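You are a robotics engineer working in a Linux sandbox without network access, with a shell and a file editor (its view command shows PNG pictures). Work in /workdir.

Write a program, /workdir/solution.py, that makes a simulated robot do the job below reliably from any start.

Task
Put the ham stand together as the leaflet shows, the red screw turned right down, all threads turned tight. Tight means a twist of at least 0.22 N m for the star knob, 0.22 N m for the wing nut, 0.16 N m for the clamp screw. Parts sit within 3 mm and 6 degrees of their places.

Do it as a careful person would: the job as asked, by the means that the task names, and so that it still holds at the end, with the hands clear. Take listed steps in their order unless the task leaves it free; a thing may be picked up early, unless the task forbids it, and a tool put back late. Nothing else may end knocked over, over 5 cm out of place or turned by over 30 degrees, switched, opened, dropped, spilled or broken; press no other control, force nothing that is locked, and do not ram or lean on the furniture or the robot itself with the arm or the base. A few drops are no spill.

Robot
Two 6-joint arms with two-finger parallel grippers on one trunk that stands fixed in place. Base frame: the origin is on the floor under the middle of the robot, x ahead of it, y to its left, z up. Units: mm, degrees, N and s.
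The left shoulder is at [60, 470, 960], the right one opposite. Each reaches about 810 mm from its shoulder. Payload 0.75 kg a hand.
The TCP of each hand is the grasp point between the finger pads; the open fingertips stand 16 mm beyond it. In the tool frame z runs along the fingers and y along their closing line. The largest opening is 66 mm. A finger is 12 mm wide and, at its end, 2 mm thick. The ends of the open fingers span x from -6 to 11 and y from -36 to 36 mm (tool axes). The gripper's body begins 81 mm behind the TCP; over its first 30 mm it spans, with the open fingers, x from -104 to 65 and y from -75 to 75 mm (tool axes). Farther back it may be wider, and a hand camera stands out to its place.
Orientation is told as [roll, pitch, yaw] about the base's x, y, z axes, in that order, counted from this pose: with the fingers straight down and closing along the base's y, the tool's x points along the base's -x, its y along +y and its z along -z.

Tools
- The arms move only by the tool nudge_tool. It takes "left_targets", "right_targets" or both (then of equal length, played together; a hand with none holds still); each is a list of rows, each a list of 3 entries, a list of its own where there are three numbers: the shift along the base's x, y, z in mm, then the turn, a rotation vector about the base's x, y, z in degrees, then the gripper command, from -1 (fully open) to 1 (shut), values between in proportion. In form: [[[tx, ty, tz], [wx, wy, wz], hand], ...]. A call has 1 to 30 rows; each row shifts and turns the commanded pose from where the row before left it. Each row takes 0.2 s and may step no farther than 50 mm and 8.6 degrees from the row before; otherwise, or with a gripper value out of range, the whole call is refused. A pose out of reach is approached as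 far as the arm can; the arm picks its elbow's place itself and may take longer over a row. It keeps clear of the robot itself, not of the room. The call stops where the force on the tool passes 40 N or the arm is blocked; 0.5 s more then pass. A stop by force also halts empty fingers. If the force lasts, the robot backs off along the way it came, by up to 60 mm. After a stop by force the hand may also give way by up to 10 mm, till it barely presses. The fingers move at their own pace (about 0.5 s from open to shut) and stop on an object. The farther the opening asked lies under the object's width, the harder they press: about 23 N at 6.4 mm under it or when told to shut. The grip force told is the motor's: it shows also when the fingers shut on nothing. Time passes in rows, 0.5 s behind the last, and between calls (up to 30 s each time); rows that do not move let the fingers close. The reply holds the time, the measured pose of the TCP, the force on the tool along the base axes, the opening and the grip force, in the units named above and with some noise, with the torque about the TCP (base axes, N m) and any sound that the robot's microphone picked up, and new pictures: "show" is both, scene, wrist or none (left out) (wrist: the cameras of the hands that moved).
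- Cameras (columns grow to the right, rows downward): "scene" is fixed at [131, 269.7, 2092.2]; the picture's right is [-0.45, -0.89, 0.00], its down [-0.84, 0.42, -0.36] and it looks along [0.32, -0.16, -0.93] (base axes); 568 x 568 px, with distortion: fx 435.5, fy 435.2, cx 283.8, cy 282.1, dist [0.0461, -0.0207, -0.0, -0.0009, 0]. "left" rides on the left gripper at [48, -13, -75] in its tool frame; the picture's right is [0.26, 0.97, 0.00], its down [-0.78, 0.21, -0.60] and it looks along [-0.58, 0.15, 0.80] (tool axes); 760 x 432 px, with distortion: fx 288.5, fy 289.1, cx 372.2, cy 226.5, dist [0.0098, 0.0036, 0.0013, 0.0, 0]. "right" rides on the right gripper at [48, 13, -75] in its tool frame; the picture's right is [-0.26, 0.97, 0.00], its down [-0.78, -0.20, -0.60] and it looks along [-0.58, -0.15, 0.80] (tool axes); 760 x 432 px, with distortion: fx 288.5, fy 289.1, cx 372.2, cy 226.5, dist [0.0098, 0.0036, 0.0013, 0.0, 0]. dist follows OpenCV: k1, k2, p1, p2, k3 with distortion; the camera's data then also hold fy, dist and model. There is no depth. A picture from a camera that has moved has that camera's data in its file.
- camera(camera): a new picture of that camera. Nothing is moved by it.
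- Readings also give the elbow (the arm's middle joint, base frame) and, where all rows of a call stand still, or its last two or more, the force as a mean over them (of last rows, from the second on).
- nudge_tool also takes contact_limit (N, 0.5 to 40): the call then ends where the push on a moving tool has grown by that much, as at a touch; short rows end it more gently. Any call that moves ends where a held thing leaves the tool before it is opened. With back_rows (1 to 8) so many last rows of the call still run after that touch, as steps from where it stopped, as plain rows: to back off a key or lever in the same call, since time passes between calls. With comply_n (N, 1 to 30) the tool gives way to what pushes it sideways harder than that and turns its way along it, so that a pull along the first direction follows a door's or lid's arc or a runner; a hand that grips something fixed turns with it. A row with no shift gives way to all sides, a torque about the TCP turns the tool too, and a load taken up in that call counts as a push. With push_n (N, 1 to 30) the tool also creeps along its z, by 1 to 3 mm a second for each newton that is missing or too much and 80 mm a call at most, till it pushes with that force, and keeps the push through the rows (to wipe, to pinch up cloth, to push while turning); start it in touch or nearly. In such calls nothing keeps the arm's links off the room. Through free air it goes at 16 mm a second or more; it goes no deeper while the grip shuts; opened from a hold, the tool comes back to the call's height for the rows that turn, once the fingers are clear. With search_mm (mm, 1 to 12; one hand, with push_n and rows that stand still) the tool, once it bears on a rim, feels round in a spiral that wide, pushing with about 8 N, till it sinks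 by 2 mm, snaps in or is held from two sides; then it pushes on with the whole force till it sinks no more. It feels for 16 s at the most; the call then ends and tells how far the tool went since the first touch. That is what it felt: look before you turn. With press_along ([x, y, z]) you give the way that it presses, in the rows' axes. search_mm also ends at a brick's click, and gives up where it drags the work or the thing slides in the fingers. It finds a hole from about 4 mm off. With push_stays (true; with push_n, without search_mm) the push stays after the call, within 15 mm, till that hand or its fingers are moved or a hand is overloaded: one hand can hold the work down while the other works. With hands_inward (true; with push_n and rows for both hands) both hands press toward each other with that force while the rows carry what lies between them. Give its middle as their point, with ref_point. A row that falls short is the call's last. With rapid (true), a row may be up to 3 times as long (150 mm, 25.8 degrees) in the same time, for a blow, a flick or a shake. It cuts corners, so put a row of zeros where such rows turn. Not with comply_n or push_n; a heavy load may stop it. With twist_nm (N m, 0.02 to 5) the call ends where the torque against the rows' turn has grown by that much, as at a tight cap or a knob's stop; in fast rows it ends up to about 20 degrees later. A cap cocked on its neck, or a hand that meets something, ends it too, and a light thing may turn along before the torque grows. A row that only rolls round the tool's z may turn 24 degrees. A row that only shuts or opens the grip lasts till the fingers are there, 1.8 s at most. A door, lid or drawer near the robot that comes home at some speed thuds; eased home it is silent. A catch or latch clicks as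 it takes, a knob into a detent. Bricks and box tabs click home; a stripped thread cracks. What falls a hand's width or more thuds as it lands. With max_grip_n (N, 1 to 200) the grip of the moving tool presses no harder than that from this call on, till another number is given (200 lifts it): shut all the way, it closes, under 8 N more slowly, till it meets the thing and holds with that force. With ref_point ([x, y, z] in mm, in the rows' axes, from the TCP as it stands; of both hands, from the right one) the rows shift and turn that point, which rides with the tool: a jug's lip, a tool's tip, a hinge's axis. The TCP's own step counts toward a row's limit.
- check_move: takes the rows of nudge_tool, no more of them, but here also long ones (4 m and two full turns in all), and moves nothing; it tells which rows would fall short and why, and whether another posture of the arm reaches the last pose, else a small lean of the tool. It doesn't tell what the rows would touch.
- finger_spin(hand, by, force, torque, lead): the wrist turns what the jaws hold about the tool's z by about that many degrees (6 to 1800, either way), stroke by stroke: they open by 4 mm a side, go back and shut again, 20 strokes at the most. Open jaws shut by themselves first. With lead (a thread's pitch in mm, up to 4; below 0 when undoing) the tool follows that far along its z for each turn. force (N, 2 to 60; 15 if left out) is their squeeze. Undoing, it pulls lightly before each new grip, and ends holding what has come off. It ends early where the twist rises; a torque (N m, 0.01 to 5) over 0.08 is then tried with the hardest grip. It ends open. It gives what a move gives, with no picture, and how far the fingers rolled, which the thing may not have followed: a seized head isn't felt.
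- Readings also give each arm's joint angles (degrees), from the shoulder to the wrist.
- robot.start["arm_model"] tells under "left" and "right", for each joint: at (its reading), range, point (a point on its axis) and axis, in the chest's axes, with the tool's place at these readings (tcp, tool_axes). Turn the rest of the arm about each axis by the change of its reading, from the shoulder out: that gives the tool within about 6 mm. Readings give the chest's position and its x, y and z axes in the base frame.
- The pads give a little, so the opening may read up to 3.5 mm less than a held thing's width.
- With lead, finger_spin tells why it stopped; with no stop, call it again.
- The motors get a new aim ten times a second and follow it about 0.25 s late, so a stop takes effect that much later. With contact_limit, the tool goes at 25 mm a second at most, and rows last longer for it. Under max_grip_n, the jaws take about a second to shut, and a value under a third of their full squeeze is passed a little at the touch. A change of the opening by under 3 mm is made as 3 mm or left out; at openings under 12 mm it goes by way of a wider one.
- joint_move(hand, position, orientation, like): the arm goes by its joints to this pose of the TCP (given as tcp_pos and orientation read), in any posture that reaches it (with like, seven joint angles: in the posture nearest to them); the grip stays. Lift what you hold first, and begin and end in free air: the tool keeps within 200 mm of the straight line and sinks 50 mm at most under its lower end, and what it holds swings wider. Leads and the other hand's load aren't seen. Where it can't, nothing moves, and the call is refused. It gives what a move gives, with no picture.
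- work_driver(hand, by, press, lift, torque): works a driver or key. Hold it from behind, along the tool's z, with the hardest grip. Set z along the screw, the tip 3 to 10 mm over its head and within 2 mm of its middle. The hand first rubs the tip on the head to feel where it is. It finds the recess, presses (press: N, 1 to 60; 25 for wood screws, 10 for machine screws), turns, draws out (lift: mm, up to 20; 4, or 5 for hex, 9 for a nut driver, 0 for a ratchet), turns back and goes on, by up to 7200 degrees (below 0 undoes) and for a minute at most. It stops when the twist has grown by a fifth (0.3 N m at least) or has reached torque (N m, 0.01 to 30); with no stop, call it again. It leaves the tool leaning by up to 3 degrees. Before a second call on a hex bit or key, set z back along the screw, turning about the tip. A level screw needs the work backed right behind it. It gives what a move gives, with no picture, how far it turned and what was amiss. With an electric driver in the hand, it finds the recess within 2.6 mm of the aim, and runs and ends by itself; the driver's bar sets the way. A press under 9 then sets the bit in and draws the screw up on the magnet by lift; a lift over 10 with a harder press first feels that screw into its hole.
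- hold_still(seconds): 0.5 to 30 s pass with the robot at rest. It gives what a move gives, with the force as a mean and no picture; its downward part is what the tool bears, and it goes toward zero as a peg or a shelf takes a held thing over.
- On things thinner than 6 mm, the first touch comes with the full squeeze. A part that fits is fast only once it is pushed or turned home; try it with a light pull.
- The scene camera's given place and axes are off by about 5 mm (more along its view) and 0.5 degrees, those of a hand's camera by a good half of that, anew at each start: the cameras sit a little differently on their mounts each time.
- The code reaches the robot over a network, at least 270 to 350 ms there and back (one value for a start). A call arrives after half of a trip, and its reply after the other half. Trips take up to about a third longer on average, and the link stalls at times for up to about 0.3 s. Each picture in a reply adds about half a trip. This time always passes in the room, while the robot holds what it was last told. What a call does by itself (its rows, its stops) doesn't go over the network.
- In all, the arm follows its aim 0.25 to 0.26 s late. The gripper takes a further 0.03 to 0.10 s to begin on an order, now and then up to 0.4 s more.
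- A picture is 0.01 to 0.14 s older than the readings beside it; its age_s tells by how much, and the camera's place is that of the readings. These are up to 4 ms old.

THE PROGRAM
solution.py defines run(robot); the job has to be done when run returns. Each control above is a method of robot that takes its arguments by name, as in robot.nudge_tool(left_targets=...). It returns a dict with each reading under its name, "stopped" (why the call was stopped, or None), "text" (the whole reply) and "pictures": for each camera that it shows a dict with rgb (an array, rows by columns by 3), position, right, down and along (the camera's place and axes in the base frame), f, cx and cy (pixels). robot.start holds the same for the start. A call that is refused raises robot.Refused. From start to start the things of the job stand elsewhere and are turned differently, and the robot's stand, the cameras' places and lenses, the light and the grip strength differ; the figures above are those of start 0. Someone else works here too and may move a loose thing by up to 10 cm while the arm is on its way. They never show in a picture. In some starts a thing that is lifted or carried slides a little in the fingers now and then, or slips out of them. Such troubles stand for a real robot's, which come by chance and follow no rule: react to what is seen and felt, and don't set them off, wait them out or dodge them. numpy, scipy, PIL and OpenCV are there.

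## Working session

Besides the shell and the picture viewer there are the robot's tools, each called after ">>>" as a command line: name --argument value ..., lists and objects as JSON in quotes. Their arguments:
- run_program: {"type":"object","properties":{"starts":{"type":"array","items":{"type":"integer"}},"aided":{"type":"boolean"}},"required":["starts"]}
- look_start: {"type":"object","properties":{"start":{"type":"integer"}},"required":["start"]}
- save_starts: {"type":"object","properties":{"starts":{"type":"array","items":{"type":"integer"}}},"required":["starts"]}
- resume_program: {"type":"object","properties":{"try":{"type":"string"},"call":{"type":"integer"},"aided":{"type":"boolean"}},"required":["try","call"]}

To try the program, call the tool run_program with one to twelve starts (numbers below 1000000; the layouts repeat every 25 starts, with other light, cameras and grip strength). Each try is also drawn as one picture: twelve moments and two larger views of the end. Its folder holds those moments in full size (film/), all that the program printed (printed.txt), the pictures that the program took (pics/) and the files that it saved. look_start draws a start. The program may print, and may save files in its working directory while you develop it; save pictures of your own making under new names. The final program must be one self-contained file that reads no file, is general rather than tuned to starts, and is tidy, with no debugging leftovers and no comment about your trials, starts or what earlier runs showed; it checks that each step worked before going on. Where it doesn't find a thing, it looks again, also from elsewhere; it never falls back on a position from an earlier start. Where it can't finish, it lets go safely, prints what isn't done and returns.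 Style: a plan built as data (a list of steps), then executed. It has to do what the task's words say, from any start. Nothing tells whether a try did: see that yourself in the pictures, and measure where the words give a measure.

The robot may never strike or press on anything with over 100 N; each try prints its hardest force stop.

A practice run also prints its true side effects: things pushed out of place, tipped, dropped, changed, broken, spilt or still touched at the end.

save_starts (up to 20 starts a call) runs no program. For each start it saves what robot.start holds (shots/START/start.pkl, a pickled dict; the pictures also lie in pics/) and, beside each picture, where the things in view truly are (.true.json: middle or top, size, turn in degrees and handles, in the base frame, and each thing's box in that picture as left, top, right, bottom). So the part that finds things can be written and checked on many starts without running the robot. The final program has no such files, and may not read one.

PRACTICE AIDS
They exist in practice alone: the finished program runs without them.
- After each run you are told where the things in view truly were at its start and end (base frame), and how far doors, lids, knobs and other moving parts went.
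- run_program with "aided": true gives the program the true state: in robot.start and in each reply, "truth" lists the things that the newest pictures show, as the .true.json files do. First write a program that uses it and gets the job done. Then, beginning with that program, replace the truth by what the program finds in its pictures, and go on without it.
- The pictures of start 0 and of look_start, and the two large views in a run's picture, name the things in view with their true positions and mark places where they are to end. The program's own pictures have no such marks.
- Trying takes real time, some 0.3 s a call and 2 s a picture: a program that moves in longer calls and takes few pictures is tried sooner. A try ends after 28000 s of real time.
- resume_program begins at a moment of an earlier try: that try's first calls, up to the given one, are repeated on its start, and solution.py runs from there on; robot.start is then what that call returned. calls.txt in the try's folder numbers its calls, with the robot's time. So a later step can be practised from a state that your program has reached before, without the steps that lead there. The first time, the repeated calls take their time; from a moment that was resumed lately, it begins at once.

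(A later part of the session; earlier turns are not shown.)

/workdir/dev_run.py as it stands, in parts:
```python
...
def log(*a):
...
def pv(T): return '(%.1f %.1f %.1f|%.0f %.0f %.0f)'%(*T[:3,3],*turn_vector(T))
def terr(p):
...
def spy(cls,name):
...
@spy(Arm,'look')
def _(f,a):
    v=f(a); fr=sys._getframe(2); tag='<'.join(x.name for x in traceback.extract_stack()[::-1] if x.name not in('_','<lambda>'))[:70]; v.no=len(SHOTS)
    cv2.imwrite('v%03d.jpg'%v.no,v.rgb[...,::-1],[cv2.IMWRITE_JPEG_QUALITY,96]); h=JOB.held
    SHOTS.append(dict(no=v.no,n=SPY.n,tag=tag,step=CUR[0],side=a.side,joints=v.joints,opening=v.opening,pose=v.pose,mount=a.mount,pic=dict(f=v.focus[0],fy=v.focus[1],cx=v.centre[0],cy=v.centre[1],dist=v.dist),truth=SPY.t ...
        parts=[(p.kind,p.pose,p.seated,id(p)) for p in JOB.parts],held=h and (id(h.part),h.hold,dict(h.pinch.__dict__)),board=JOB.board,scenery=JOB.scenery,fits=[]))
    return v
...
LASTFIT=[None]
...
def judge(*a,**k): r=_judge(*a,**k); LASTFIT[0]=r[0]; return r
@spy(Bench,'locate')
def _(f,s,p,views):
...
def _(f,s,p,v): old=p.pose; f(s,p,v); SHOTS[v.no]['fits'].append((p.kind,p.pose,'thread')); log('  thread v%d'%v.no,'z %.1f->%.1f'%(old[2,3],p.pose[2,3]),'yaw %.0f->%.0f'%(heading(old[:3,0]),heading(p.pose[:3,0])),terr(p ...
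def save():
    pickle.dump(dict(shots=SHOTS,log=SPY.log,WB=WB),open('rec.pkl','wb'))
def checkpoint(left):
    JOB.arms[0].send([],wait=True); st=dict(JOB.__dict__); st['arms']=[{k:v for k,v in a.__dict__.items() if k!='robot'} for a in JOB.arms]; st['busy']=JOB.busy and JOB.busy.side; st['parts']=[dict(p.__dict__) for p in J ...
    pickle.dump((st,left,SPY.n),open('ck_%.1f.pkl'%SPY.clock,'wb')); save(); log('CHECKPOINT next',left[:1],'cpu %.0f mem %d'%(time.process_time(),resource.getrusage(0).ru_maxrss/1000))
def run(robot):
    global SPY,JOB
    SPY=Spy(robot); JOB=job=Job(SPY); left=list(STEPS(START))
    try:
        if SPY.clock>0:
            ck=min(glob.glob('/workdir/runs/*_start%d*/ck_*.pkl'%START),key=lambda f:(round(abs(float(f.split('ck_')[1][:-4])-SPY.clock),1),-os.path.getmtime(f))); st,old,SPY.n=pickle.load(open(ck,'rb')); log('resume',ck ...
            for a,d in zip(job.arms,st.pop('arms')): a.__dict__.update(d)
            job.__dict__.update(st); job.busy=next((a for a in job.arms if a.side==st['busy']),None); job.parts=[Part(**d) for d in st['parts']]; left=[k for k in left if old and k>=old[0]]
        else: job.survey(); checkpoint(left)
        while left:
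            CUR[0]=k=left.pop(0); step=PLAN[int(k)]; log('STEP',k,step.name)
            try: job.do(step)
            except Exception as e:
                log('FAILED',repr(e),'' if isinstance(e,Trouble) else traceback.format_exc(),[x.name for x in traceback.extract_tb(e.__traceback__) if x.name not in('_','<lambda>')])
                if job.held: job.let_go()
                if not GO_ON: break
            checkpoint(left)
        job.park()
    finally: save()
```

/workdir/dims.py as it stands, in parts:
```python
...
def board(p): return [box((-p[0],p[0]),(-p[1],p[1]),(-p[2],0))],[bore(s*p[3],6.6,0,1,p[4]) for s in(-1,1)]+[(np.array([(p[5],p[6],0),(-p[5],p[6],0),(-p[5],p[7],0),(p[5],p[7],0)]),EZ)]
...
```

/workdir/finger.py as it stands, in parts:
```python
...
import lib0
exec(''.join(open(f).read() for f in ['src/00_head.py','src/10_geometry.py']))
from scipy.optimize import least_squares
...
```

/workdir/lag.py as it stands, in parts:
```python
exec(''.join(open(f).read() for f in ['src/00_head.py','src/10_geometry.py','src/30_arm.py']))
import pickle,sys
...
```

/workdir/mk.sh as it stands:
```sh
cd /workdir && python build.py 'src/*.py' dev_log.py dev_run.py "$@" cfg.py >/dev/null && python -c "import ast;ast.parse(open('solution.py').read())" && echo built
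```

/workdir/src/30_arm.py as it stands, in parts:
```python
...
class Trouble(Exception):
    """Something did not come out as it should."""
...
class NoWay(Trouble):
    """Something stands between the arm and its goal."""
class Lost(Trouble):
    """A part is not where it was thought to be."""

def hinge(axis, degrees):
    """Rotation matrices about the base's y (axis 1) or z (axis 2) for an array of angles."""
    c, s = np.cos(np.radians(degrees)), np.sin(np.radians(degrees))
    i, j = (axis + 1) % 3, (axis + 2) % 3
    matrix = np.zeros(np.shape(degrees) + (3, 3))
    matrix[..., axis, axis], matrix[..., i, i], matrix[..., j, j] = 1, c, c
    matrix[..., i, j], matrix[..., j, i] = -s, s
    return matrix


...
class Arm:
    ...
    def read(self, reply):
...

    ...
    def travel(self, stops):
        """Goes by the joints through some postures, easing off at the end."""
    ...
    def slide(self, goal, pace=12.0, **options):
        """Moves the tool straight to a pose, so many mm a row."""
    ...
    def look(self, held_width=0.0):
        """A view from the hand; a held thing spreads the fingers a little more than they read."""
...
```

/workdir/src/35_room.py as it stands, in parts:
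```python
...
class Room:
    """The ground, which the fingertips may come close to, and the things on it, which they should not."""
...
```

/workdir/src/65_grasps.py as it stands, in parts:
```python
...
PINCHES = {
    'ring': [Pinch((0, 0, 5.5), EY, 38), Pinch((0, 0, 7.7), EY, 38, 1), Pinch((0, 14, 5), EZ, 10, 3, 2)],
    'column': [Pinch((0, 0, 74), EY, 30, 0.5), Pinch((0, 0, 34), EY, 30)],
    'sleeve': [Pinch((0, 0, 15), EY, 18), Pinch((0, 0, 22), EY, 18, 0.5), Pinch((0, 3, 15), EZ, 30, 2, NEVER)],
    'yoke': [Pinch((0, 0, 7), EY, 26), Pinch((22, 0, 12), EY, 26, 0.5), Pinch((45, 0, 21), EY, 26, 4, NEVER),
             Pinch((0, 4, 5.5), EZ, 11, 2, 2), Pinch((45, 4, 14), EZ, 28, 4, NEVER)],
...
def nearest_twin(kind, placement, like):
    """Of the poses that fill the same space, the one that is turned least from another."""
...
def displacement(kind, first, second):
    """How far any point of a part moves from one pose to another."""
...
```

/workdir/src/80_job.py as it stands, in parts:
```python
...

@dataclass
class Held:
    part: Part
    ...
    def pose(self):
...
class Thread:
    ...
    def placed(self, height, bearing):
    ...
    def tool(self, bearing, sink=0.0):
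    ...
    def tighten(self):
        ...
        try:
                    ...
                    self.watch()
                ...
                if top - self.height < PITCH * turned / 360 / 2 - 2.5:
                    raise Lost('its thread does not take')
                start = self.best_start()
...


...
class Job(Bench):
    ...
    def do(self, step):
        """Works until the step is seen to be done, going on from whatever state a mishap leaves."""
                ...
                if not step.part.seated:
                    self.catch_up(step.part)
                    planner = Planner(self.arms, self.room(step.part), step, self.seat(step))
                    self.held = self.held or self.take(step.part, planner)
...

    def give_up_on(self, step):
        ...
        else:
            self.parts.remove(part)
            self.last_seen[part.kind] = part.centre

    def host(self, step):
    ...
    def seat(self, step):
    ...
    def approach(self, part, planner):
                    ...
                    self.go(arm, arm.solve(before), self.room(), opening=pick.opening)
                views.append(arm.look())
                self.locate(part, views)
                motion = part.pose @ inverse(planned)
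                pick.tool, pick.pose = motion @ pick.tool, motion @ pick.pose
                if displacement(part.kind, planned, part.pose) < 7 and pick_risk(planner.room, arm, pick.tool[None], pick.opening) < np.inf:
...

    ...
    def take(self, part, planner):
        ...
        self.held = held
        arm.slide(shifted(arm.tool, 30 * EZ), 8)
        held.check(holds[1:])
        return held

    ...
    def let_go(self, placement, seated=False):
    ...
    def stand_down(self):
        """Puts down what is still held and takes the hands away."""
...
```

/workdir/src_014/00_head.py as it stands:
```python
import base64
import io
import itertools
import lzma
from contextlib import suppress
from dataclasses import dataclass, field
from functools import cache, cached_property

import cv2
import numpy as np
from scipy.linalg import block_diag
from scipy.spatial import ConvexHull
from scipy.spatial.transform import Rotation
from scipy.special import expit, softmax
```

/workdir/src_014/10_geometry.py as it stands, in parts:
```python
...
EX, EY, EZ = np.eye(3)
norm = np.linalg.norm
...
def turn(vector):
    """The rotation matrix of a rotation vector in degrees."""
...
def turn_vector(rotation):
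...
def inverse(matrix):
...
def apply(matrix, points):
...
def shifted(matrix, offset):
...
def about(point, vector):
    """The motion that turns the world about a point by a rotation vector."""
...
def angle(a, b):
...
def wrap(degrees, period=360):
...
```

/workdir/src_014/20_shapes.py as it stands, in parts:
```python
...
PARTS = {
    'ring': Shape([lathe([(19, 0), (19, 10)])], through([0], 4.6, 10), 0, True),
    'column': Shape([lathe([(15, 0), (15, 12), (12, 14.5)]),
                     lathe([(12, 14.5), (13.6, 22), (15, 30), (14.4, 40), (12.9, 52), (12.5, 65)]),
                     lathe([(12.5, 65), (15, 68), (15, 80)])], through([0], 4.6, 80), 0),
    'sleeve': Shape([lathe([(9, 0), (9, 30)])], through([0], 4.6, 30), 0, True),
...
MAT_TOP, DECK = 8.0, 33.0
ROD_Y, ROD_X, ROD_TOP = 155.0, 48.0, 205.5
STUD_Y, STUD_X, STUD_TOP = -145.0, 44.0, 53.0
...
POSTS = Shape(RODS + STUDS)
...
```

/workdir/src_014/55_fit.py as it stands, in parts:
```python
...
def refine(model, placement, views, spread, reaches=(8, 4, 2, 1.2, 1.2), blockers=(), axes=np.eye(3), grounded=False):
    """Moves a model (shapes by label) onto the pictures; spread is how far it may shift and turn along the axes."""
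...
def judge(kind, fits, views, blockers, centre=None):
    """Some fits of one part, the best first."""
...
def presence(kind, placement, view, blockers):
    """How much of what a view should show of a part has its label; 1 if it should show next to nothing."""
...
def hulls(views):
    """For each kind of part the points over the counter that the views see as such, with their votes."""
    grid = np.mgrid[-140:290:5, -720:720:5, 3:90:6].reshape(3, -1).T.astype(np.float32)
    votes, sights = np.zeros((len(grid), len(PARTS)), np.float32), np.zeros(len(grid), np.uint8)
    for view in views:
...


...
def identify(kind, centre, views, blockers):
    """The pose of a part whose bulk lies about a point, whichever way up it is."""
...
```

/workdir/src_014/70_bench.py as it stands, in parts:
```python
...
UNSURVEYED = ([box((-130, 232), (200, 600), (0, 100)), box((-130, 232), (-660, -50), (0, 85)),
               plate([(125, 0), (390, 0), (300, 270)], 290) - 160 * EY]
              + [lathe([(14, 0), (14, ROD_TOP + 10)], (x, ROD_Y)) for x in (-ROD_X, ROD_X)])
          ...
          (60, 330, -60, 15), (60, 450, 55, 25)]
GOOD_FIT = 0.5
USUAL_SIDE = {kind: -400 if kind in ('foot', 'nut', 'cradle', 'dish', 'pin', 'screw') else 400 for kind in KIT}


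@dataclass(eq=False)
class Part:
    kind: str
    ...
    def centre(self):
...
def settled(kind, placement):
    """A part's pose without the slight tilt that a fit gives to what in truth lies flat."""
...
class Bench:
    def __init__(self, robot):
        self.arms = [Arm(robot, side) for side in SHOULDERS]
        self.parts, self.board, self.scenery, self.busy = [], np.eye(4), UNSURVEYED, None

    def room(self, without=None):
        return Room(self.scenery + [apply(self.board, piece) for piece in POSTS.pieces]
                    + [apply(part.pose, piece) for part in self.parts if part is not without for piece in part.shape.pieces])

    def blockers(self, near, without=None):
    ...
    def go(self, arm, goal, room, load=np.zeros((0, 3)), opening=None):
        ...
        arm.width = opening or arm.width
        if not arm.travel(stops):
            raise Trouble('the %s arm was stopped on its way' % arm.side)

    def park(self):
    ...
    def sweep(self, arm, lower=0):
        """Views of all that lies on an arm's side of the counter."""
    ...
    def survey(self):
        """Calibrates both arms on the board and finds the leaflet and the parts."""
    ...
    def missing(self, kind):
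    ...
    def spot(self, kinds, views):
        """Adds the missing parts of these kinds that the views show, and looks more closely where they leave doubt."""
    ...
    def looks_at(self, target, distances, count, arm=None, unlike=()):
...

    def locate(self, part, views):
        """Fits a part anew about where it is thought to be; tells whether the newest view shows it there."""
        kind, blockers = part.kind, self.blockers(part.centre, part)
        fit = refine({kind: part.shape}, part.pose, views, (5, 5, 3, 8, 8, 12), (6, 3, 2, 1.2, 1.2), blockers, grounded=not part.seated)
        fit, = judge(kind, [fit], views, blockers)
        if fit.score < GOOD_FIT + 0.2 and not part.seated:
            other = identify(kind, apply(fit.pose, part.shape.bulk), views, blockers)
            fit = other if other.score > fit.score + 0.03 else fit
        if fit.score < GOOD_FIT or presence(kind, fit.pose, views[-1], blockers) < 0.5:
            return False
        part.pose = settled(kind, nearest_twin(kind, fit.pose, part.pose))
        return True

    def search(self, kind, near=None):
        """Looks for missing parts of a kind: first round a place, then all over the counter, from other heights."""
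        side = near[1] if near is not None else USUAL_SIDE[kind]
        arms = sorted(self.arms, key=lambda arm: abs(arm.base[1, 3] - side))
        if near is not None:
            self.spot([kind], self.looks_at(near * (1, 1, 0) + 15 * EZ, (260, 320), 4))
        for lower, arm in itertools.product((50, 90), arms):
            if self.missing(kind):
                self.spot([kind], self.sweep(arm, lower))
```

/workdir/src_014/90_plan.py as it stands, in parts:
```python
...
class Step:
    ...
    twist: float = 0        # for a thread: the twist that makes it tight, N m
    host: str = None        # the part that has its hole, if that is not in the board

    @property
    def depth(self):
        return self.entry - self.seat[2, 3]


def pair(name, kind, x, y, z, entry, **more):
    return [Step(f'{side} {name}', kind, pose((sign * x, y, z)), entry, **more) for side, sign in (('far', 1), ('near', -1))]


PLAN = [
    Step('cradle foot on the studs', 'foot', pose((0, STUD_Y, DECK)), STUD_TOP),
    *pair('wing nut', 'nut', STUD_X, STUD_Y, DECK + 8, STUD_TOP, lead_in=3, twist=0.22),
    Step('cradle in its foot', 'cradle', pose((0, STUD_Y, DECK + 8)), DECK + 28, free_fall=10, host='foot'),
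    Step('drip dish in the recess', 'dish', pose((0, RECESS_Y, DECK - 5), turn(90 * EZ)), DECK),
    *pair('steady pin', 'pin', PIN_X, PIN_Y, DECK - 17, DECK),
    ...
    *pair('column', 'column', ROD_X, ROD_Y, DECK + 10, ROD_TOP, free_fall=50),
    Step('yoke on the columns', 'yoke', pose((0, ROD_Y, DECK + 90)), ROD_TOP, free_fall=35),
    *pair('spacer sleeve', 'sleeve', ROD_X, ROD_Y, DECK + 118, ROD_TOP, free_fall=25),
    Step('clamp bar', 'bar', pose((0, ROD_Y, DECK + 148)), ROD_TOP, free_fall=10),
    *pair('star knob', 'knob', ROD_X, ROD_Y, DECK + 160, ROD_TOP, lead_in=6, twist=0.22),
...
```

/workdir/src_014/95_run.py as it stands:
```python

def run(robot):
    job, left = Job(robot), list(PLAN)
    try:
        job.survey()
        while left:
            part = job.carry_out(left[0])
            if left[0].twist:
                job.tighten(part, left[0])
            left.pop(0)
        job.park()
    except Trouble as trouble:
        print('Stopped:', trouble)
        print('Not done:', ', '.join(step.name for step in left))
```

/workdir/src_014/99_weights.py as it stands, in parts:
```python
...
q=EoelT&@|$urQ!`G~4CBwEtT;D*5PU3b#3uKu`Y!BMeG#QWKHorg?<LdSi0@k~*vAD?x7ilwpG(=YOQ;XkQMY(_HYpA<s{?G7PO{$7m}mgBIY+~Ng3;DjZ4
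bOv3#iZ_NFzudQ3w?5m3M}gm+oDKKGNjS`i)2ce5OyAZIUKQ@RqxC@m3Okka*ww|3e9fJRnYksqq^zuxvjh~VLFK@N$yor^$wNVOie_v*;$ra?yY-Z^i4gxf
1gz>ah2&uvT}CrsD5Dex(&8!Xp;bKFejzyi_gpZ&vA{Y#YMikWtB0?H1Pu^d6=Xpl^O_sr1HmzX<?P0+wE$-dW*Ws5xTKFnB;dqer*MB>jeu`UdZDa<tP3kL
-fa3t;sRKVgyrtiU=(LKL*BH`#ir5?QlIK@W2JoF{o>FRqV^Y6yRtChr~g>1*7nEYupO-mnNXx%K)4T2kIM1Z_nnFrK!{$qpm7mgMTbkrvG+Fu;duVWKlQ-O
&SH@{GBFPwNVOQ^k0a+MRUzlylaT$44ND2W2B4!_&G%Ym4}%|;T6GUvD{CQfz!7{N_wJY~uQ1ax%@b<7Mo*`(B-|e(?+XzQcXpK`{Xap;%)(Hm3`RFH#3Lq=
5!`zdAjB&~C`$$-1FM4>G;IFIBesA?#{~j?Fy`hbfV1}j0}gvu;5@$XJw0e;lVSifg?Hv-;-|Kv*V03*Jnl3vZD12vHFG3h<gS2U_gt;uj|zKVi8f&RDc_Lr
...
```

```bash
cd /workdir; python - <<'E'
import re
def sub(f,a,b,n=1):
    s=open(f).read(); assert s.count(a)>=1,(f,a); open(f,'w').write(s.replace(a,b) if n==0 else s.replace(a,b,n))
sub('src/00_head.py','import suppress','import contextmanager, suppress')
sub('src/30_arm.py','''def hinge(''','''class GiveUp(Exception):
    """Further tries are of no use."""


def hinge(''')
f='src/70_bench.py'
sub(f,'''self.parts, self.board, self.scenery, self.busy = [], np.eye(4), UNSURVEYED, None
''','''self.parts, self.board, self.scenery, self.busy = [], np.eye(4), UNSURVEYED, None
        self.shunned, self.last_seen = [], {}
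''')
sub(f,'''        return Room(self.scenery + [apply(self.board, piece) for piece in POSTS.pieces]
                    + [apply(part.pose, piece) for part in self.parts if part is not without for piece in part.shape.pieces])
''','''        parts = [apply(part.pose, piece) for part in self.parts if part is not without for piece in part.shape.pieces]
        return Room(self.scenery + [apply(self.board, piece) for piece in POSTS.pieces] + parts, self.shunned)
''')
sub(f,'''        if not arm.travel(stops):
            raise Trouble('the %s arm was stopped on its way' % arm.side)
''','''        arm.travel(stops)
''')
s=open(f).read(); i=s.index('    def locate(')
s=s[:i]+'''    def locate(self, part, views):
        """Fits a loose part anew about where it is thought to be, whichever way up it lies there."""
        if not views:
            raise NoWay('there is no place to look at the part from')
        kind, blockers = part.kind, self.blockers(part.centre, part)
        guesses = [part.pose] + [part.pose @ about(part.shape.middle, 180 * EX)] * (kind == 'column')
        fits = [refine({kind: part.shape}, guess, views, (5, 5, 3, 8, 8, 12), (6, 3, 2, 1.2, 1.2), blockers, grounded=True)
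                for guess in guesses]
        fit = judge(kind, fits, views, blockers)[0]
        if fit.score < SURE_FIT:
            other = identify(kind, apply(fit.pose, part.shape.bulk), views, blockers)
            fit = other if other.score > fit.score + 0.03 else fit
        if fit.score < GOOD_FIT or presence(kind, fit.pose, views[-1], blockers) < 0.4:
            raise Lost('the part is not where it was')
        part.pose = settled(kind, nearest_twin(kind, fit.pose, part.pose))

    def forget(self, part):
        self.parts.remove(part)
        self.last_seen[part.kind] = part.centre

    def catch_up(self, part, views):
        """Finds those loose neighbours of a part anew that the views miss in their places."""
        for other in self.parts:
            if other is not part and not other.seated and norm(other.centre - part.centre) < 220:
                shares = [presence(other.kind, other.pose, view, self.blockers(other.centre, other)) for view in views]
                if min(shares) < 0.05 and not any(0.4 < share < 1 for share in shares):
                    self.forget(other)
                    self.search(other.kind)
                    raise Trouble(f'a {other.kind} beside it has been moved')

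    def search(self, kind):
        """Looks for missing parts of a kind: first round where one was last seen, then all over the counter."""
        near = self.last_seen.pop(kind, None)
        side = USUAL_SIDE[kind] if near is None else near[1]
        if near is not None:
            self.spot([kind], self.looks_at(near * (1, 1, 0) + 15 * EZ, (260, 320), 4))
        for lower, arm in itertools.product((50, 90), sorted(self.arms, key=lambda arm: abs(arm.base[1, 3] - side))):
            if self.missing(kind):
                self.spot([kind], self.sweep(arm, lower))
'''
s=s.replace('GOOD_FIT = 0.5\n','GOOD_FIT, SURE_FIT = 0.5, 0.75\n')
open(f,'w').write(s)
sub('src/55_fit.py','''    grid = np.mgrid[-140:290:5, -720:720:5, 3:90:6].reshape(3, -1).T.astype(np.float32)
''','''    grid = np.hstack([np.mgrid[-140:290:5, -720:720:5, 3:90:6].reshape(3, -1),
                      np.mgrid[-80:80:5, -200:200:5, 93:230:6].reshape(3, -1)]).T.astype(np.float32)
''')
f='src/80_job.py'
sub(f,'''                    self.catch_up(step.part)
''','')
sub(f,'''            self.parts.remove(part)
            self.last_seen[part.kind] = part.centre
''','''            self.forget(part)
''')
sub(f,'''                views.append(arm.look())
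                self.locate(part, views)
''','''                views.append(arm.look())
                self.locate(part, views)
                self.catch_up(part, views)
''')
sub(f,'''                    raise Lost('its thread does not take')''','''                    self.part.seated = False
                    raise Trouble('its thread does not take')''')
sub(f,'''        arm.slide(shifted(arm.tool, 30 * EZ), 8)
''','''        in_seat = norm((part.centre - planner.seat[:3, 3])[:2]) < 6
        arm.slide(shifted(arm.tool, max(30, in_seat * (planner.step.entry + 15 - part.pose[2, 3])) * EZ), 8)
''')
f='src/90_plan.py'
s=open(f).read()
s=s.replace('@dataclass\n','@dataclass(eq=False)\n').replace('''that is not in the board
''','''that is not in the board
    spread: float = 0       # how far to either side of its middle it has to find its way in
    shallow: bool = False   # whether it can seem to be in while an edge still lies on the rim
    part: Part = None       # the part that is taken for it
''').replace('''        return self.entry - self.seat[2, 3]
''','''        return self.entry - self.seat[2, 3]

    def accepts(self, offset):
        """Whether a part with this pose in the seat's frame is home, or on its thread."""
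        shape, offset = PARTS[self.kind], nearest_twin(self.kind, offset, np.eye(4))
        *aside, up = apply(offset, shape.middle) - shape.middle
        if self.twist:
            return norm(aside) < 3 and -2.5 < up < self.depth + 0.5 and angle(offset[:3, 2], EZ) < 9
        return norm(aside) < 2.5 and abs(up) < 1.6 and norm(turn_vector(offset)) < (3 if self.shallow else 5)
''').replace("pose((0, STUD_Y, DECK)), STUD_TOP)","pose((0, STUD_Y, DECK)), STUD_TOP, spread=STUD_X)").replace("turn(90 * EZ)), DECK)","turn(90 * EZ)), DECK, spread=40, shallow=True)").replace("free_fall=35)","free_fall=35, spread=ROD_X)").replace("ROD_TOP, free_fall=10)","ROD_TOP, free_fall=10, spread=ROD_X)")
s+='''LOOSE_FITS = [step for step in PLAN if step.kind in ('cradle', 'dish', 'pin')]     # looked at once more at the end
'''
open(f,'w').write(s)
open('src/95_run.py','w').write('''

def run(robot):
    job, left = Job(robot), PLAN + LOOSE_FITS
    try:
        job.survey()
        while left:
            job.do(left[0])
            left.pop(0)
    except (Trouble, GiveUp, robot.Refused) as trouble:
        print('Giving up:', trouble)
    with suppress(Trouble, robot.Refused):
        job.stand_down()
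    print('Not done: ' + ', '.join(dict.fromkeys(step.name for step in left)) if left else 'The ham stand is put together.')
''')
E
cat train3.log; cat export.py; cat build.py; cat dev.py | head -60
```

```text
spots [16455, 2607, 4592, 2132, 4099, 3879, 3086, 1516, 5520, 2320, 3272, 4163, 2287, 10099, 3385, 10001, 7033] sprites [0, 150, 222, 152, 105, 84, 183, 84, 80, 132, 66, 58, 134]
spots [1984, 469, 803, 375, 748, 783, 772, 350, 379, 139, 131, 220, 161, 1221, 464, 1296, 698] sprites [0, 13, 20, 15, 5, 11, 31, 6, 14, 11, 2, 7, 11]
params 205871
2000 [0.6451 0.0369] [0.3428 0.0124] 405
4000 [0.619  0.0342] [0.347  0.0148] 927
6000 [0.6027 0.0346] [0.3195 0.0123] 1339
8000 [0.6015 0.0345] [0.3237 0.0129] 1713
10000 [0.6022 0.034 ] [0.3053 0.0121] 2120
12000 [0.5938 0.0334] [0.3159 0.0128] 2522
import sys,pickle,lzma,base64,textwrap,numpy as np
from train import quant
P=pickle.load(open(sys.argv[1],'rb')); step=float(sys.argv[2]); b=b''
for W in P:
    Q,s=quant(W,step); b+=np.float32([*(1,1,1,*W.shape)[-4:],s]).tobytes()+np.round(Q/s).astype(np.int8).tobytes()
z=lzma.compress(b,filters=[dict(id=lzma.FILTER_LZMA2,preset=9|lzma.PRESET_EXTREME,lc=0,lp=0,pb=0)]); t=base64.b85encode(z).decode()
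open('/workdir/src/99_weights.py','w').write('\n\n# The U-net\'s weights: 8-bit matrices, packed with LZMA and written in base 85.\nWEIGHTS = """\n'+'\n'.join(t[i:i+120] for i in range(0,len(t),120))+'\n"""\n'); print(len(b),len(t))
import sys,glob
fs=[f for a in sys.argv[1:] for f in sorted(glob.glob(a))]
open('solution.py','w').write(''.join(open(f).read() for f in fs)); print(fs)
import glob,sys
for f in sorted(glob.glob('/workdir/src/*.py'))+['/workdir/dev_log.py']: exec(compile(open(f).read(),f,'exec'))
class Fake:
    def __init__(s,start): s.start=start
def loadrun(run):
    D=pickle.load(open(f'/workdir/runs/{run}/data.pkl','rb')); arms={h:Arm(Fake(D['start']),h) for h in SHOULDERS}; V=[]
    for a in arms.values(): a.base=shifted(a.base,-D['W'])
    for s in D['shots']:
        p=dict(s['pic'],rgb=cv2.imread(f'/workdir/runs/{run}/'+s['file'])[...,::-1].copy())
        if s['side']=='scene': v=View(p,arms['left'],arms['left'].joints,0); v.arm=None
        else: a=arms[s['side']]; a.opening=s['opening']; v=View(p,a,s['joints'],a.opening)
        v.shot=s; V.append(v)
    return D,arms,V
def sheet(ims,cols,k=1,name='view/a.png'):
    ims=[cv2.resize(i,None,fx=k,fy=k,interpolation=cv2.INTER_AREA if k<1 else cv2.INTER_CUBIC) for i in ims]
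    while len(ims)%cols: ims.append(np.zeros_like(ims[0]))
    cv2.imwrite('/workdir/'+name,np.vstack([np.hstack(ims[i:i+cols]) for i in range(0,len(ims),cols)])[...,::-1])
def loadcal(run):
    D,arms,V=loadrun(run); out,P=pickle.load(open(f'/workdir/runs/{run}/cal.pkl','rb'))
    for h,a in arms.items(): a.base,a.offsets,a.mount,a.X=out[h]
    for v,p in zip(V,P): v.pose=p
    return D,arms,V
def rect(v,o,u,w,W,H,k=4,gain=1.2,grid=10):
    a,b=np.meshgrid((np.arange(int(W*k))+.5)/k-W/2,H/2-(np.arange(int(H*k))+.5)/k)
    uv=v.project(np.array(o)+a[...,None]*np.array(u)+b[...,None]*np.array(w)).astype('f')
    im=cv2.remap(v.rgb,uv[...,0],uv[...,1],cv2.INTER_CUBIC); im=(255*np.clip(im/255*gain,0,1)**.8).astype(np.uint8); ov=im.copy()
    for t in range(-900,901,grid) if grid else []:
        X_=int((t+W/2)*k); Y_=int((H/2-t)*k); col=(255,0,0) if t==0 else (0,255,255)
        cv2.line(ov,(X_,0),(X_,im.shape[0]),col,1); cv2.line(ov,(0,Y_),(im.shape[1],Y_),col,1)
    return cv2.addWeighted(im,.75,ov,.25,0)
def grad_border(view,kind,uv,n,is_rim,rg):
    rg=round(float(np.median(rg))*4)/4
    if not hasattr(view,'soft'): view.soft=cv2.GaussianBlur(np.sqrt(view.rgb.astype('f')/255),(0,0),.7)
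    d=np.arange(-rg-1,rg+1.01,.25); Q=uv[:,None]+n[:,None]*d[:,None]; tt=np.c_[-n[:,1],n[:,0]][:,None]
    prof=np.mean([cv2.remap(view.soft,(Q+tt*k)[...,0].astype('f'),(Q+tt*k)[...,1].astype('f'),cv2.INTER_CUBIC) for k in (-1.5,0,1.5)],0)
    g=np.linalg.norm(prof[:,4:]-prof[:,:-4],axis=2); d=d[2:-2]; j=(g*np.exp(-.5*(d/rg)**2)).argmax(1); r=np.arange(len(j))
    for _ in range(4): j=np.clip(j,1,len(d)-2); j=j+np.stack([g[r,j-1],g[r,j],g[r,j+1]]).argmax(0)-1
    return d[j],np.minimum(g[r,j]/.05,1)*(j>0)*(j<len(d)-1)
def draw(v,items,centre=None,sz=(100,100),k=3,gain=1.3):
    c=v.project(np.array(centre,float)) if centre is not None else np.array(sz)/2
    M=np.array([[k,0,(sz[0]/2-c[0])*k],[0,k,(sz[1]/2-c[1])*k]])
    im=cv2.warpAffine(np.clip(v.rgb*gain,0,255).astype(np.uint8),M,(int(sz[0]*k),int(sz[1]*k)),flags=cv2.INTER_CUBIC)
    for sh,T in items:
        o=outline(sh,T,v)
        for u,h in zip(o[1]*k+M[:,2],o[4]): cv2.circle(im,(int(u[0]*8),int(u[1]*8)),7,(255,0,255) if h else (0,255,0),-1,cv2.LINE_AA,3)
    return im
RUNS=sorted(f.split('/')[-2] for f in glob.glob('/workdir/runs/01[0-2]*/data.pkl'))
def loadal(run):
    D,arms,V=loadrun(run); out,P=pickle.load(open(f'/workdir/runs/{run}/cal2.pkl','rb')); D['W']=D['W']+[0,-3,0]
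    for h,a in arms.items(): a.base,a.offsets,a.mount,a.X=out[h]
    for v,p in zip(V,P): v.pose=p
    return D,arms,V
def truth_poses(t,W):
    sh=PARTS[KIND[t['name']]]; c=np.array(t['centre'])-W; sz=np.array(t['size']); H=t['foot_top_z'][1]-t['foot_top_z'][0]
    if t['tilt']==0: Rs=[turn([0,0,t['yaw']])]
    else:
        a=np.radians(np.arange(0,360,1.)); tl=np.radians(t['tilt']); up=np.c_[np.sin(tl)*np.cos(a),np.sin(tl)*np.sin(a),np.cos(tl)+0*a]
        Rs=[]; ok=abs(abs(up)@sz-H); good=np.nonzero(ok<max(1.2,ok.min()+.3))[0]; keep=[]
        for i in sorted(good,key=lambda i:ok[i]):
            if all(angle(up[i],up[j])>5 for j in keep): keep.append(i)
```

```bash
cd /workdir; python - <<'E'
s=open('dev_run.py').read()
s=s.replace("def _(f,a):\n    v=f(a); fr","def _(f,a,*w):\n    v=LASTVIEW[0]=f(a,*w); fr")
i=s.index("@spy(Bench,'locate')"); j=s.index("def save():")
s=s[:i]+'''def lf(): return '%.2f/%.2f'%(LASTFIT[0].share,LASTFIT[0].overlap) if LASTFIT[0] else ''
@spy(Bench,'locate')
def _(f,s,p,views):
    old=p.pose; ok=False
    try: f(s,p,views); ok=True
    finally:
        if views: SHOTS[views[-1].no]['fits'].append((p.kind,p.pose,ok)); log('  locate v%d'%views[-1].no,ok,'moved %.1f'%displacement(p.kind,old,p.pose),lf(),terr(p))
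@spy(Job,'confirm')
def _(f,s,step):
    p=step.part; r=f(s,step); log('  confirm v%d'%(len(SHOTS)-1),r,lf(),pv(inverse(s.seat(step))@LASTFIT[0].pose),terr(p)); return r
@spy(Job,'approach')
def _(f,s,p,*a):
    k=f(s,p,*a); log('  pick',k.arm.side,'at',p.centre.round(),'cost %.1f'%k.cost,'pinch',[i for i,x in enumerate(PINCHES[p.kind]) if x is k.grasp.pinch][0],'tilt %.0f'%angle(k.tool[:3,2],-EZ),'hold',pv(k.grasp.hold)); return k
@spy(Held,'check')
def _(f,h,*a):
    old=h.hold; n=len(SHOTS)
    try: return f(h,*a)
    finally:
        SHOTS[n]['fits'].append((h.part.kind,h.part.pose,'held')); d=inverse(h.hold)@old
        log('  hold v%d'%n,'open %.1f/%.1f'%(h.arm.opening,h.pinch.width),'shift(tool)',(apply(inverse(h.hold),h.part.shape.middle)-apply(inverse(old),h.part.shape.middle)).round(1),turn_vector(d).round(0),lf(),terr(h.part))
LASTVIEW=[None]
@spy(Job,'fit_seat')
def _(f,s,*a): f(s,*a); log('  board',s.board[:3,3].round(1),'yaw %.2f'%turn_vector(s.board)[2],*([pv(s.host(a[0]).part.pose)] if s.host(a[0]) else []))
@spy(Held,'touch_down')
def _(f,s,d): log('  put down',pv(d.pose),'fall',d.fall,'cost %.1f'%d.cost); f(s,d)
@spy(Held,'enter')
def _(f,s,step,seat,*a):
    n=SPY.n; r=f(s,step,seat,*a); log('  enter',r,'calls',SPY.n-n,'tilt %.0f'%angle(s.arm.tool[:3,2],-EZ),'off',pv(inverse(shifted(seat,step.depth*EZ))@s.pose),'F',s.arm.force); return r
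@spy(Job,'let_go')
def _(f,s,*a,**k): log('  let go at',pv(s.held.pose),'F',s.held.arm.force); return f(s,*a,**k)
@spy(Thread,'tighten')
def _(f,s): log('  turning',s.arm.side,'tilt %.0f'%angle(s.hold[:3,2],-EZ),s.first,s.span,'h %.1f'%s.height); return f(s)
@spy(Thread,'stroke')
def _(f,s,start):
    r=f(s,start); s.n=getattr(s,'n',0)+1
    if r[1] or s.n<4 or s.part.kind=='nut': log('  stroke',s.n,'%.0f->%.0f'%(start,r[0]),r[1],'open',s.arm.opening,'M',s.arm.torque,'F',s.arm.force)
    return r
@spy(Thread,'watch')
def _(f,s):
    h,y=s.height,s.yaw; f(s); p=s.part; p.pose=s.placed(s.height,s.yaw); SHOTS[-1]['fits'].append((p.kind,p.pose,'thread')); log('  thread v%d'%SHOTS[-1]['no'],'z %.1f->%.1f'%(h,s.height),'yaw %.0f->%.0f'%(wrap(y),wrap(s.yaw)),lf(),terr(p))
_print=print
def print(*a,**k):
    if 'file' in k: return _print(*a,**k)
    log('   !',*a)
'''+s[j:]
s=s.replace("st['parts']=[dict(p.__dict__) for p in JOB.parts];","st['parts']=[dict(p.__dict__) for p in JOB.parts]; st['steps']=[JOB.parts.index(q.part) if q.part in JOB.parts else None for q in PLAN];")
s=s.replace("job.parts=[Part(**d) for d in st['parts']];","job.parts=[Part(**d) for d in st['parts']]; [setattr(q,'part',job.parts[i]) for q,i in zip(PLAN,st['steps']) if i is not None];")
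s=s.replace("if job.held: job.let_go()\n","job.stand_down()\n").replace("'' if isinstance(e,Trouble)","'' if isinstance(e,(Trouble,GiveUp))")
open('dev_run.py','w').write(s)
E
export OPENBLAS_NUM_THREADS=1; python export.py net3.pkl.ema 0.1; sh mk.sh; sed -n 60,100p dev.py; cat tplan.py
```

```text
207071 179360
built
            if all(angle(up[i],up[j])>5 for j in keep): keep.append(i)
        for u in up[keep]: Rs.append(Rotation.from_euler('xyz',[np.arctan2(u[1],u[2]),-np.arcsin(u[0]),np.radians(t['yaw'])]).as_matrix())
    return [pose(c-R@sh.middle,R) for R in Rs]
def rec(run): return pickle.load(open(glob.glob(f'/workdir/runs/{run}/rec.pkl')[0],'rb'))
class Mount:
    def __init__(s,d): s.mount=d['mount']; s.side=d['side']; s.opening=d['opening']
    def place(s,j): return np.eye(4)
def shot(run,R,n):
    d=R['shots'][n]; v=View(dict(d['pic'],rgb=cv2.imread(f'/workdir/runs/{run}/v%03d.jpg'%n)[...,::-1].copy()),Mount(d),d['joints'],d['opening']); v.pose=d['pose']; v.shot=d; v.tool=v.pose@inverse(d['mount']); return v
from dev import *
only=sys.argv[2].split(',') if len(sys.argv)>2 else list(PARTS)
def att(T): 
    return 'U' if T[2,2]>.97 else 'D' if T[2,2]<-.97 else 'S'
for run in [r for r in RUNS if r[-2:] in sys.argv[1].split(',') or sys.argv[1]=='all']:
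    D,arms,V=loadal(run); del V; P=pickle.load(open(f'runs/{run}/parts1.pkl','rb')); TL=pickle.load(open(f'runs/{run}/leaf2.pkl','rb')); TL=pose(TL[:3,3]*(1,1,0),turn([0,0,turn_vector(TL)[2]]))
    if run.endswith('38'): P.remove([p for p in P if p['kind']=='yoke'][0])
    for p in P: p['done']=False
    out=[]; t=time.time(); R=lambda W:Room([apply(TL,LEAFLET_STAND)]+POSTS.pieces+[apply(o['pose'],x) for o in P if o is not W for x in PARTS[o['kind']].pieces])
    for st in PLAN:
        C=[p for p in P if p['kind']==st.kind and not p['done']]
        if not C: continue
        p=C[0]
        if st.kind in only:
            room=R(p); pl=Planner(list(arms.values()),room,st,st.seat); T=p['pose']; chain=''; first=None
            for n in range(6):
                k=pl.pick(T); first=first or k.cost
                if not np.isfinite(k.cost): chain+=' NOPICK(%.0f)'%pl.table(T,pick_risk,pl.twins).min(); break
                skew=norm(turn_vector(pl.twins@k.grasp.hold@inverse(inverse(squared(st.kind,T))@k.tool)),axis=1).min()
                d=pl.drop(k.arm,k.grasp.hold,k.grasp.pinch,True); chain+=' %s%d%s'%(k.arm.side[0],[i for i,x in enumerate(PINCHES[st.kind]) if x is k.grasp.pinch][0],'~%.0f'%skew if skew>9 else 'n' if k.opening<k.grasp.pinch.opening else '')
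                if not np.isfinite(d.cost): chain+=' NODROP'; break
                if d.is_seat: break
                T=d.rest; chain+='>%s%s(%d,%d)'%(att(T),'t%.0f'%angle(d.pose[2,:3],T[2,:3])*(angle(d.pose[2,:3],T[2,:3])>5 and st.kind in TIPPING)+'!'*int(d.cost>HAPHAZARD),*apply(T,PARTS[st.kind].middle)[:2])
            if first>11 or n: out.append(f"{st.kind}{'^%d'%p['truth']['tilt'] if p['truth']['tilt'] else ''}:{first:.0f}{chain};")
        p['pose']=st.seat; p['done']=True
    print(run[-2:],D['W'][:2].astype(int),' '.join(out),'%.0fs'%(time.time()-t),flush=True)
```

```bash
cd /workdir; cat > cfg.py <<'E'
GO_ON=True
def STEPS(s): return range(3)
E
sh mk.sh; python -m pyflakes solution.py 2>&1 | head -5; python - <<'E'
import ast,builtins,symtable
src=open('/workdir/solution.py').read(); t=symtable.symtable(src,'s','exec'); top={s.get_name() for s in t.get_symbols() if s.is_assigned() or s.is_imported() or s.is_namespace()}
def walk(t):
    for s in t.get_symbols():
        if s.is_global() and s.is_referenced() and s.get_name() not in top and not hasattr(builtins,s.get_name()): print('undefined',s.get_name(),'in',t.get_name())
    for c in t.get_children(): walk(c)
walk(t)
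E
```

```text
built
python3.13: No module named pyflakes
```

>>> run_program --starts '[0,2,4,6]' --aided true

```text
start 0: the program ran to its end; ended at 3002 s after 1446 calls; force stops 0; side effects: none; picture: runs/015_start0/film.png
truly, at the start (base frame, mm): column foot ring middle [497.0, 578.0, 905.0], turned 91.0 degrees; turned column middle [617.0, 285.0, 948.0], turned 126.0 degrees; spacer sleeve middle [484.0, 469.0, 923.0], turned -99.0 degrees; steady pin middle [593.0, -270.0, 946.0], turned -90.0 degrees; column foot ring middle [434.0, 319.0, 913.0], turned -81.0 degrees; turned column middle [674.0, 504.0, 940.0], turned -53.0 degrees; spacer sleeve middle [675.0, 368.0, 915.0], turned 122.0 degrees; steady pin middle [593.0, -325.0, 946.0], turned -90.0 degrees; notched yoke middle [526.0, 305.0, 922.0], turned -90.0 degrees; clamp bar middle [526.0, 470.0, 921.0], turned -90.0 degrees; cradle foot middle [521.0, -310.0, 929.0], turned -90.0 degrees; ham cradle middle [453.0, -494.0, 936.0], turned 56.0 degrees; drip dish middle [707.0, -523.0, 909.0], turned 92.0 degrees; star knob middle [609.0, 547.0, 921.0], turned 161.0 degrees; wing nut middle [408.0, -355.0, 908.0], turned 51.0 degrees; star knob middle [436.0, 429.0, 921.0], turned -96.0 degrees
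truly, at the end (base frame, mm): column foot ring middle [497.0, 578.0, 905.0], turned 91.0 degrees; turned column middle [618.0, 285.0, 948.0], turned 126.0 degrees; spacer sleeve middle [485.0, 469.0, 923.0], turned -98.0 degrees; steady pin middle [594.0, -270.0, 946.0], turned -90.0 degrees; column foot ring middle [435.0, 319.0, 913.0], turned -81.0 degrees; turned column middle [674.0, 504.0, 940.0], turned -53.0 degrees; spacer sleeve middle [675.0, 368.0, 915.0], turned 122.0 degrees; steady pin middle [594.0, -325.0, 946.0], turned -90.0 degrees; notched yoke middle [527.0, 305.0, 922.0], turned -90.0 degrees; clamp bar middle [527.0, 470.0, 921.0], turned -90.0 degrees; cradle foot middle [524.0, -145.0, 947.0], turned 180.0 degrees; ham cradle middle [454.0, -494.0, 936.0], turned 56.0 degrees; drip dish middle [707.0, -523.0, 909.0], turned 92.0 degrees; star knob middle [610.0, 547.0, 921.0], turned 161.0 degrees; wing nut middle [567.0, -145.0, 958.0], turned -11.0 degrees; star knob middle [437.0, 429.0, 921.0], turned -96.0 degrees
[199 431]    ! far wing nut: the part is not where it was
[652 1327]    ! stopped in row 25 (right hand): the held thing left the tool; the commanded pose is now the measured one {} travel go
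[652 1327]    ! far wing nut: stopped in row 25 (right hand): the held thing left the tool; the commanded pose is now the measured one
[653 1327]    ! far wing nut: the part has slipped out of the fingers
[675 1381]    ! far wing nut: the part is not where it was
[1156 2336]    ! far wing nut: the part is not where it was
[1301 2657] FAILED GiveUp('the part is nowhere to be seen')  ['run', 'do', 'next_part']
[1444 2993] FAILED GiveUp('the part is nowhere to be seen')  ['run', 'do', 'next_part']

start 2: the program ran to its end; ended at 4728 s after 2176 calls; force stops 11, the hardest at 48 N; side effects: mixing bowl was pushed out of place; picture: runs/015_start2/film.png
truly, at the start (base frame, mm): column foot ring middle [552.0, 543.0, 905.0], turned 64.0 degrees; turned column middle [555.0, 370.0, 940.0], turned 35.0 degrees; spacer sleeve middle [581.0, 477.0, 915.0], turned 100.0 degrees; steady pin middle [493.0, -170.0, 946.0], turned -90.0 degrees; column foot ring middle [359.0, 499.0, 913.0], turned 69.0 degrees; turned column middle [315.0, 588.0, 948.0], turned 48.0 degrees; spacer sleeve middle [471.0, 508.0, 923.0], turned 127.0 degrees; steady pin middle [493.0, -225.0, 946.0], turned -90.0 degrees; notched yoke middle [426.0, 405.0, 922.0], turned -90.0 degrees; clamp bar middle [435.0, 657.0, 911.0], turned 0.0 degrees; cradle foot middle [421.0, -210.0, 929.0], turned -90.0 degrees; ham cradle middle [646.0, -334.0, 928.0], turned -86.0 degrees; drip dish middle [358.0, -440.0, 917.0], turned 160.0 degrees; star knob middle [486.0, 342.0, 921.0], turned 139.0 degrees; wing nut middle [300.0, -93.0, 907.0], turned -97.0 degrees; star knob middle [550.0, 610.0, 913.0], turned -129.0 degrees
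truly, at the end (base frame, mm): column foot ring middle [552.0, 543.0, 905.0], turned 64.0 degrees; turned column middle [555.0, 370.0, 940.0], turned 35.0 degrees; spacer sleeve middle [581.0, 477.0, 915.0], turned 100.0 degrees; steady pin middle [402.0, -357.0, 946.0], turned -116.0 degrees; column foot ring middle [301.0, 319.0, 913.0], turned 66.0 degrees; turned column middle [261.0, 410.0, 948.0], turned 45.0 degrees; spacer sleeve middle [413.0, 322.0, 923.0], turned 124.0 degrees; steady pin middle [400.0, -412.0, 946.0], turned -84.0 degrees; notched yoke middle [363.0, 222.0, 922.0], turned -93.0 degrees; clamp bar middle [435.0, 654.0, 906.0], turned 0.0 degrees; cradle foot middle [338.0, -227.0, 947.0], turned 177.0 degrees; ham cradle middle [646.0, -334.0, 928.0], turned -86.0 degrees; drip dish middle [255.0, -619.0, 917.0], turned 157.0 degrees; star knob middle [420.0, 156.0, 921.0], turned 136.0 degrees; wing nut middle [382.0, -230.0, 958.0], turned 135.0 degrees; star knob middle [550.0, 610.0, 913.0], turned -129.0 degrees
 commanded pose is now the measured one
[650 1372]    ! stopped in row 5 (right hand): the force on the tool passed its limit at 48 N (the readings are from after the stop); the commanded pose is now the measured one {} slide touch_down
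[650 1372]    ! far wing nut: stopped in row 5 (right hand): the force on the tool passed its limit at 48 N (the readings are from after the stop); the commanded pose is now the measured one
[653 1379]    ! stopped in row 5 (right hand): the force on the tool passed its limit at 47 N (the readings are from after the stop); the commanded pose is now the measured one {} slide touch_down
[653 1379]    ! far wing nut: stopped in row 5 (right hand): the force on the tool passed its limit at 47 N (the readings are from after the stop); the commanded pose is now the measured one
[656 1386]    ! stopped in row 5 (right hand): the force on the tool passed its limit at 46 N (the readings are from after the stop); the commanded pose is now the measured one {} slide touch_down
[656 1386]    ! far wing nut: stopped in row 5 (right hand): the force on the tool passed its limit at 46 N (the readings are from after the stop); the commanded pose is now the measured one
[656 1386] FAILED Trouble('too many tries')  ['run', 'do']
[658 1392]    ! stopped in row 5 (right hand): the force on the tool passed its limit at 48 N (the readings are from after the stop); the commanded pose is now the measured one {} slide touch_down
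[791 1691]    ! near wing nut: the part is not where it was
[857 1823]    ! near wing nut: the part is not where it was
[921 1954]    ! near wing nut: the part is not where it was
[1031 2174]    ! near wing nut: a dish beside it has been moved
[1033 2179]    ! near wing nut: the part is not where it was
[1105 2343]    ! near wing nut: a pin beside it has been moved
[1107 2348]    ! near wing nut: the part is not where it was
[1178 2491]    ! near wing nut: the part is not where it was
[1266 2673]    ! near wing nut: a pin beside it has been moved
[1273 2699]    ! near wing nut: the part is not where it was
[1352 2879]    ! near wing nut: the part is not where it was
[1560 3354]    ! near wing nut: the part is not where it was
[1695 3650]    ! near wing nut: the part is not where it was
[1823 3930]    ! near wing nut: the part is not where it was
[1963 4247]    ! near wing nut: the part is not where it was
[2174 4721]    ! near wing nut: the part is not where it was
[2174 4721] FAILED Trouble('too many tries')  ['run', 'do']

start 4: the program ran to its end; ended at 3944 s after 1756 calls; force stops 0; side effects: none; picture: runs/015_start4/film.png
truly, at the start (base frame, mm): column foot ring middle [462.0, 519.0, 909.0], turned 88.0 degrees; turned column middle [480.0, 447.0, 948.0], turned 6.0 degrees; spacer sleeve middle [527.0, 325.0, 923.0], turned -112.0 degrees; steady pin middle [493.0, -320.0, 946.0], turned -90.0 degrees; column foot ring middle [364.0, 250.0, 913.0], turned 52.0 degrees; turned column middle [529.0, 125.0, 948.0], turned 100.0 degrees; spacer sleeve middle [603.0, 183.0, 915.0], turned 96.0 degrees; steady pin middle [493.0, -375.0, 946.0], turned -90.0 degrees; notched yoke middle [426.0, 255.0, 922.0], turned -90.0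 degrees; clamp bar middle [550.0, 490.0, 908.0], turned -76.0 degrees; cradle foot middle [421.0, -360.0, 929.0], turned -90.0 degrees; ham cradle middle [571.0, -601.0, 928.0], turned 51.0 degrees; drip dish middle [387.0, -486.0, 917.0], turned -15.0 degrees; star knob middle [429.0, 372.0, 921.0], turned -77.0 degrees; wing nut middle [300.0, -340.0, 907.0], turned -104.0 degrees; star knob middle [324.0, 558.0, 916.0], turned 175.0 degrees
truly, at the end (base frame, mm): column foot ring middle [462.0, 519.0, 909.0], turned 88.0 degrees; turned column middle [480.0, 447.0, 948.0], turned 6.0 degrees; spacer sleeve middle [527.0, 325.0, 923.0], turned -112.0 degrees; steady pin middle [493.0, -320.0, 946.0], turned -90.0 degrees; column foot ring middle [364.0, 250.0, 913.0], turned 52.0 degrees; turned column middle [529.0, 125.0, 948.0], turned 100.0 degrees; spacer sleeve middle [603.0, 183.0, 915.0], turned 96.0 degrees; steady pin middle [493.0, -375.0, 946.0], turned -90.0 degrees; notched yoke middle [426.0, 255.0, 922.0], turned -90.0 degrees; clamp bar middle [550.0, 490.0, 908.0], turned -76.0 degrees; cradle foot middle [424.0, -195.0, 947.0], turned 180.0 degrees; ham cradle middle [571.0, -601.0, 928.0], turned 51.0 degrees; drip dish middle [387.0, -486.0, 917.0], turned -15.0 degrees; star knob middle [429.0, 372.0, 921.0], turned -77.0 degrees; wing nut middle [467.0, -195.0, 958.0], turned 34.0 degrees; star knob middle [324.0, 558.0, 916.0], turned 175.0 degrees
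[216 480]    ! far wing nut: the part is not where it was
[465 1009]    ! far wing nut: the fingers have missed their hold
[470 1023]    ! far wing nut: the part is not where it was
[702 1598] FAILED GiveUp('the part is nowhere to be seen')  ['run', 'do', 'next_part']
[915 2079]    ! near wing nut: the part is not where it was
[1100 2489]    ! near wing nut: the part is not where it was
[1366 3065]    ! near wing nut: the part is not where it was
[1572 3540]    ! near wing nut: the part is not where it was
[1754 3936] FAILED GiveUp('the part is nowhere to be seen')  ['run', 'do', 'next_part']

start 6: the program ran to its end; ended at 3275 s after 1585 calls; force stops 0; side effects: none; picture: runs/015_start6/film.png
truly, at the start (base frame, mm): column foot ring middle [341.0, 352.0, 913.0], turned 135.0 degrees; turned column middle [580.0, 574.0, 922.0], turned -94.0 degrees; spacer sleeve middle [583.0, 498.0, 915.0], turned 169.0 degrees; steady pin middle [493.0, -170.0, 946.0], turned -90.0 degrees; column foot ring middle [345.0, 565.0, 913.0], turned 169.0 degrees; turned column middle [559.0, 378.0, 940.0], turned 144.0 degrees; spacer sleeve middle [328.0, 628.0, 923.0], turned 86.0 degrees; steady pin middle [493.0, -225.0, 946.0], turned -90.0 degrees; notched yoke middle [436.0, 454.0, 922.0], turned 34.0 degrees; clamp bar middle [402.0, 642.0, 916.0], turned 101.0 degrees; cradle foot middle [421.0, -210.0, 929.0], turned -90.0 degrees; ham cradle middle [549.0, -442.0, 928.0], turned 149.0 degrees; drip dish middle [355.0, -419.0, 917.0], turned 79.0 degrees; star knob middle [473.0, 616.0, 921.0], turned 68.0 degrees; wing nut middle [305.0, -213.0, 908.0], turned 23.0 degrees; star knob middle [337.0, 493.0, 921.0], turned 61.0 degrees
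truly, at the end (base frame, mm): column foot ring middle [341.0, 353.0, 913.0], turned 135.0 degrees; turned column middle [580.0, 574.0, 922.0], turned -94.0 degrees; spacer sleeve middle [583.0, 498.0, 915.0], turned 169.0 degrees; steady pin middle [493.0, -169.0, 946.0], turned -90.0 degrees; column foot ring middle [345.0, 566.0, 913.0], turned 169.0 degrees; turned column middle [559.0, 378.0, 940.0], turned 144.0 degrees; spacer sleeve middle [328.0, 629.0, 923.0], turned 86.0 degrees; steady pin middle [493.0, -224.0, 946.0], turned -90.0 degrees; notched yoke middle [436.0, 455.0, 922.0], turned 34.0 degrees; clamp bar middle [402.0, 643.0, 916.0], turned 102.0 degrees; cradle foot middle [424.0, -43.0, 947.0], turned 180.0 degrees; ham cradle middle [549.0, -442.0, 928.0], turned 149.0 degrees; drip dish middle [355.0, -418.0, 917.0], turned 79.0 degrees; star knob middle [473.0, 617.0, 921.0], turned 68.0 degrees; wing nut middle [467.0, -44.0, 958.0], turned -157.0 degrees; star knob middle [337.0, 494.0, 921.0], turned 61.0 degrees
[94 220]    ! cradle foot on the studs: a screw beside it has been moved
[238 477]    ! far wing nut: the part is not where it was
[449 934]    ! far wing nut: the hand is held up
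[467 967]    ! far wing nut: the hand is held up
[486 1009]    ! far wing nut: the hand is held up
[548 1143]    ! far wing nut: the part is not where it was
[974 2034]    ! far wing nut: a nut beside it has been moved
[1270 2544] FAILED Trouble('too many tries')  ['run', 'do']
[1408 2851]    ! near wing nut: the part is not where it was
[1583 3267] FAILED GiveUp('the part is nowhere to be seen')  ['run', 'do', 'next_part']
```

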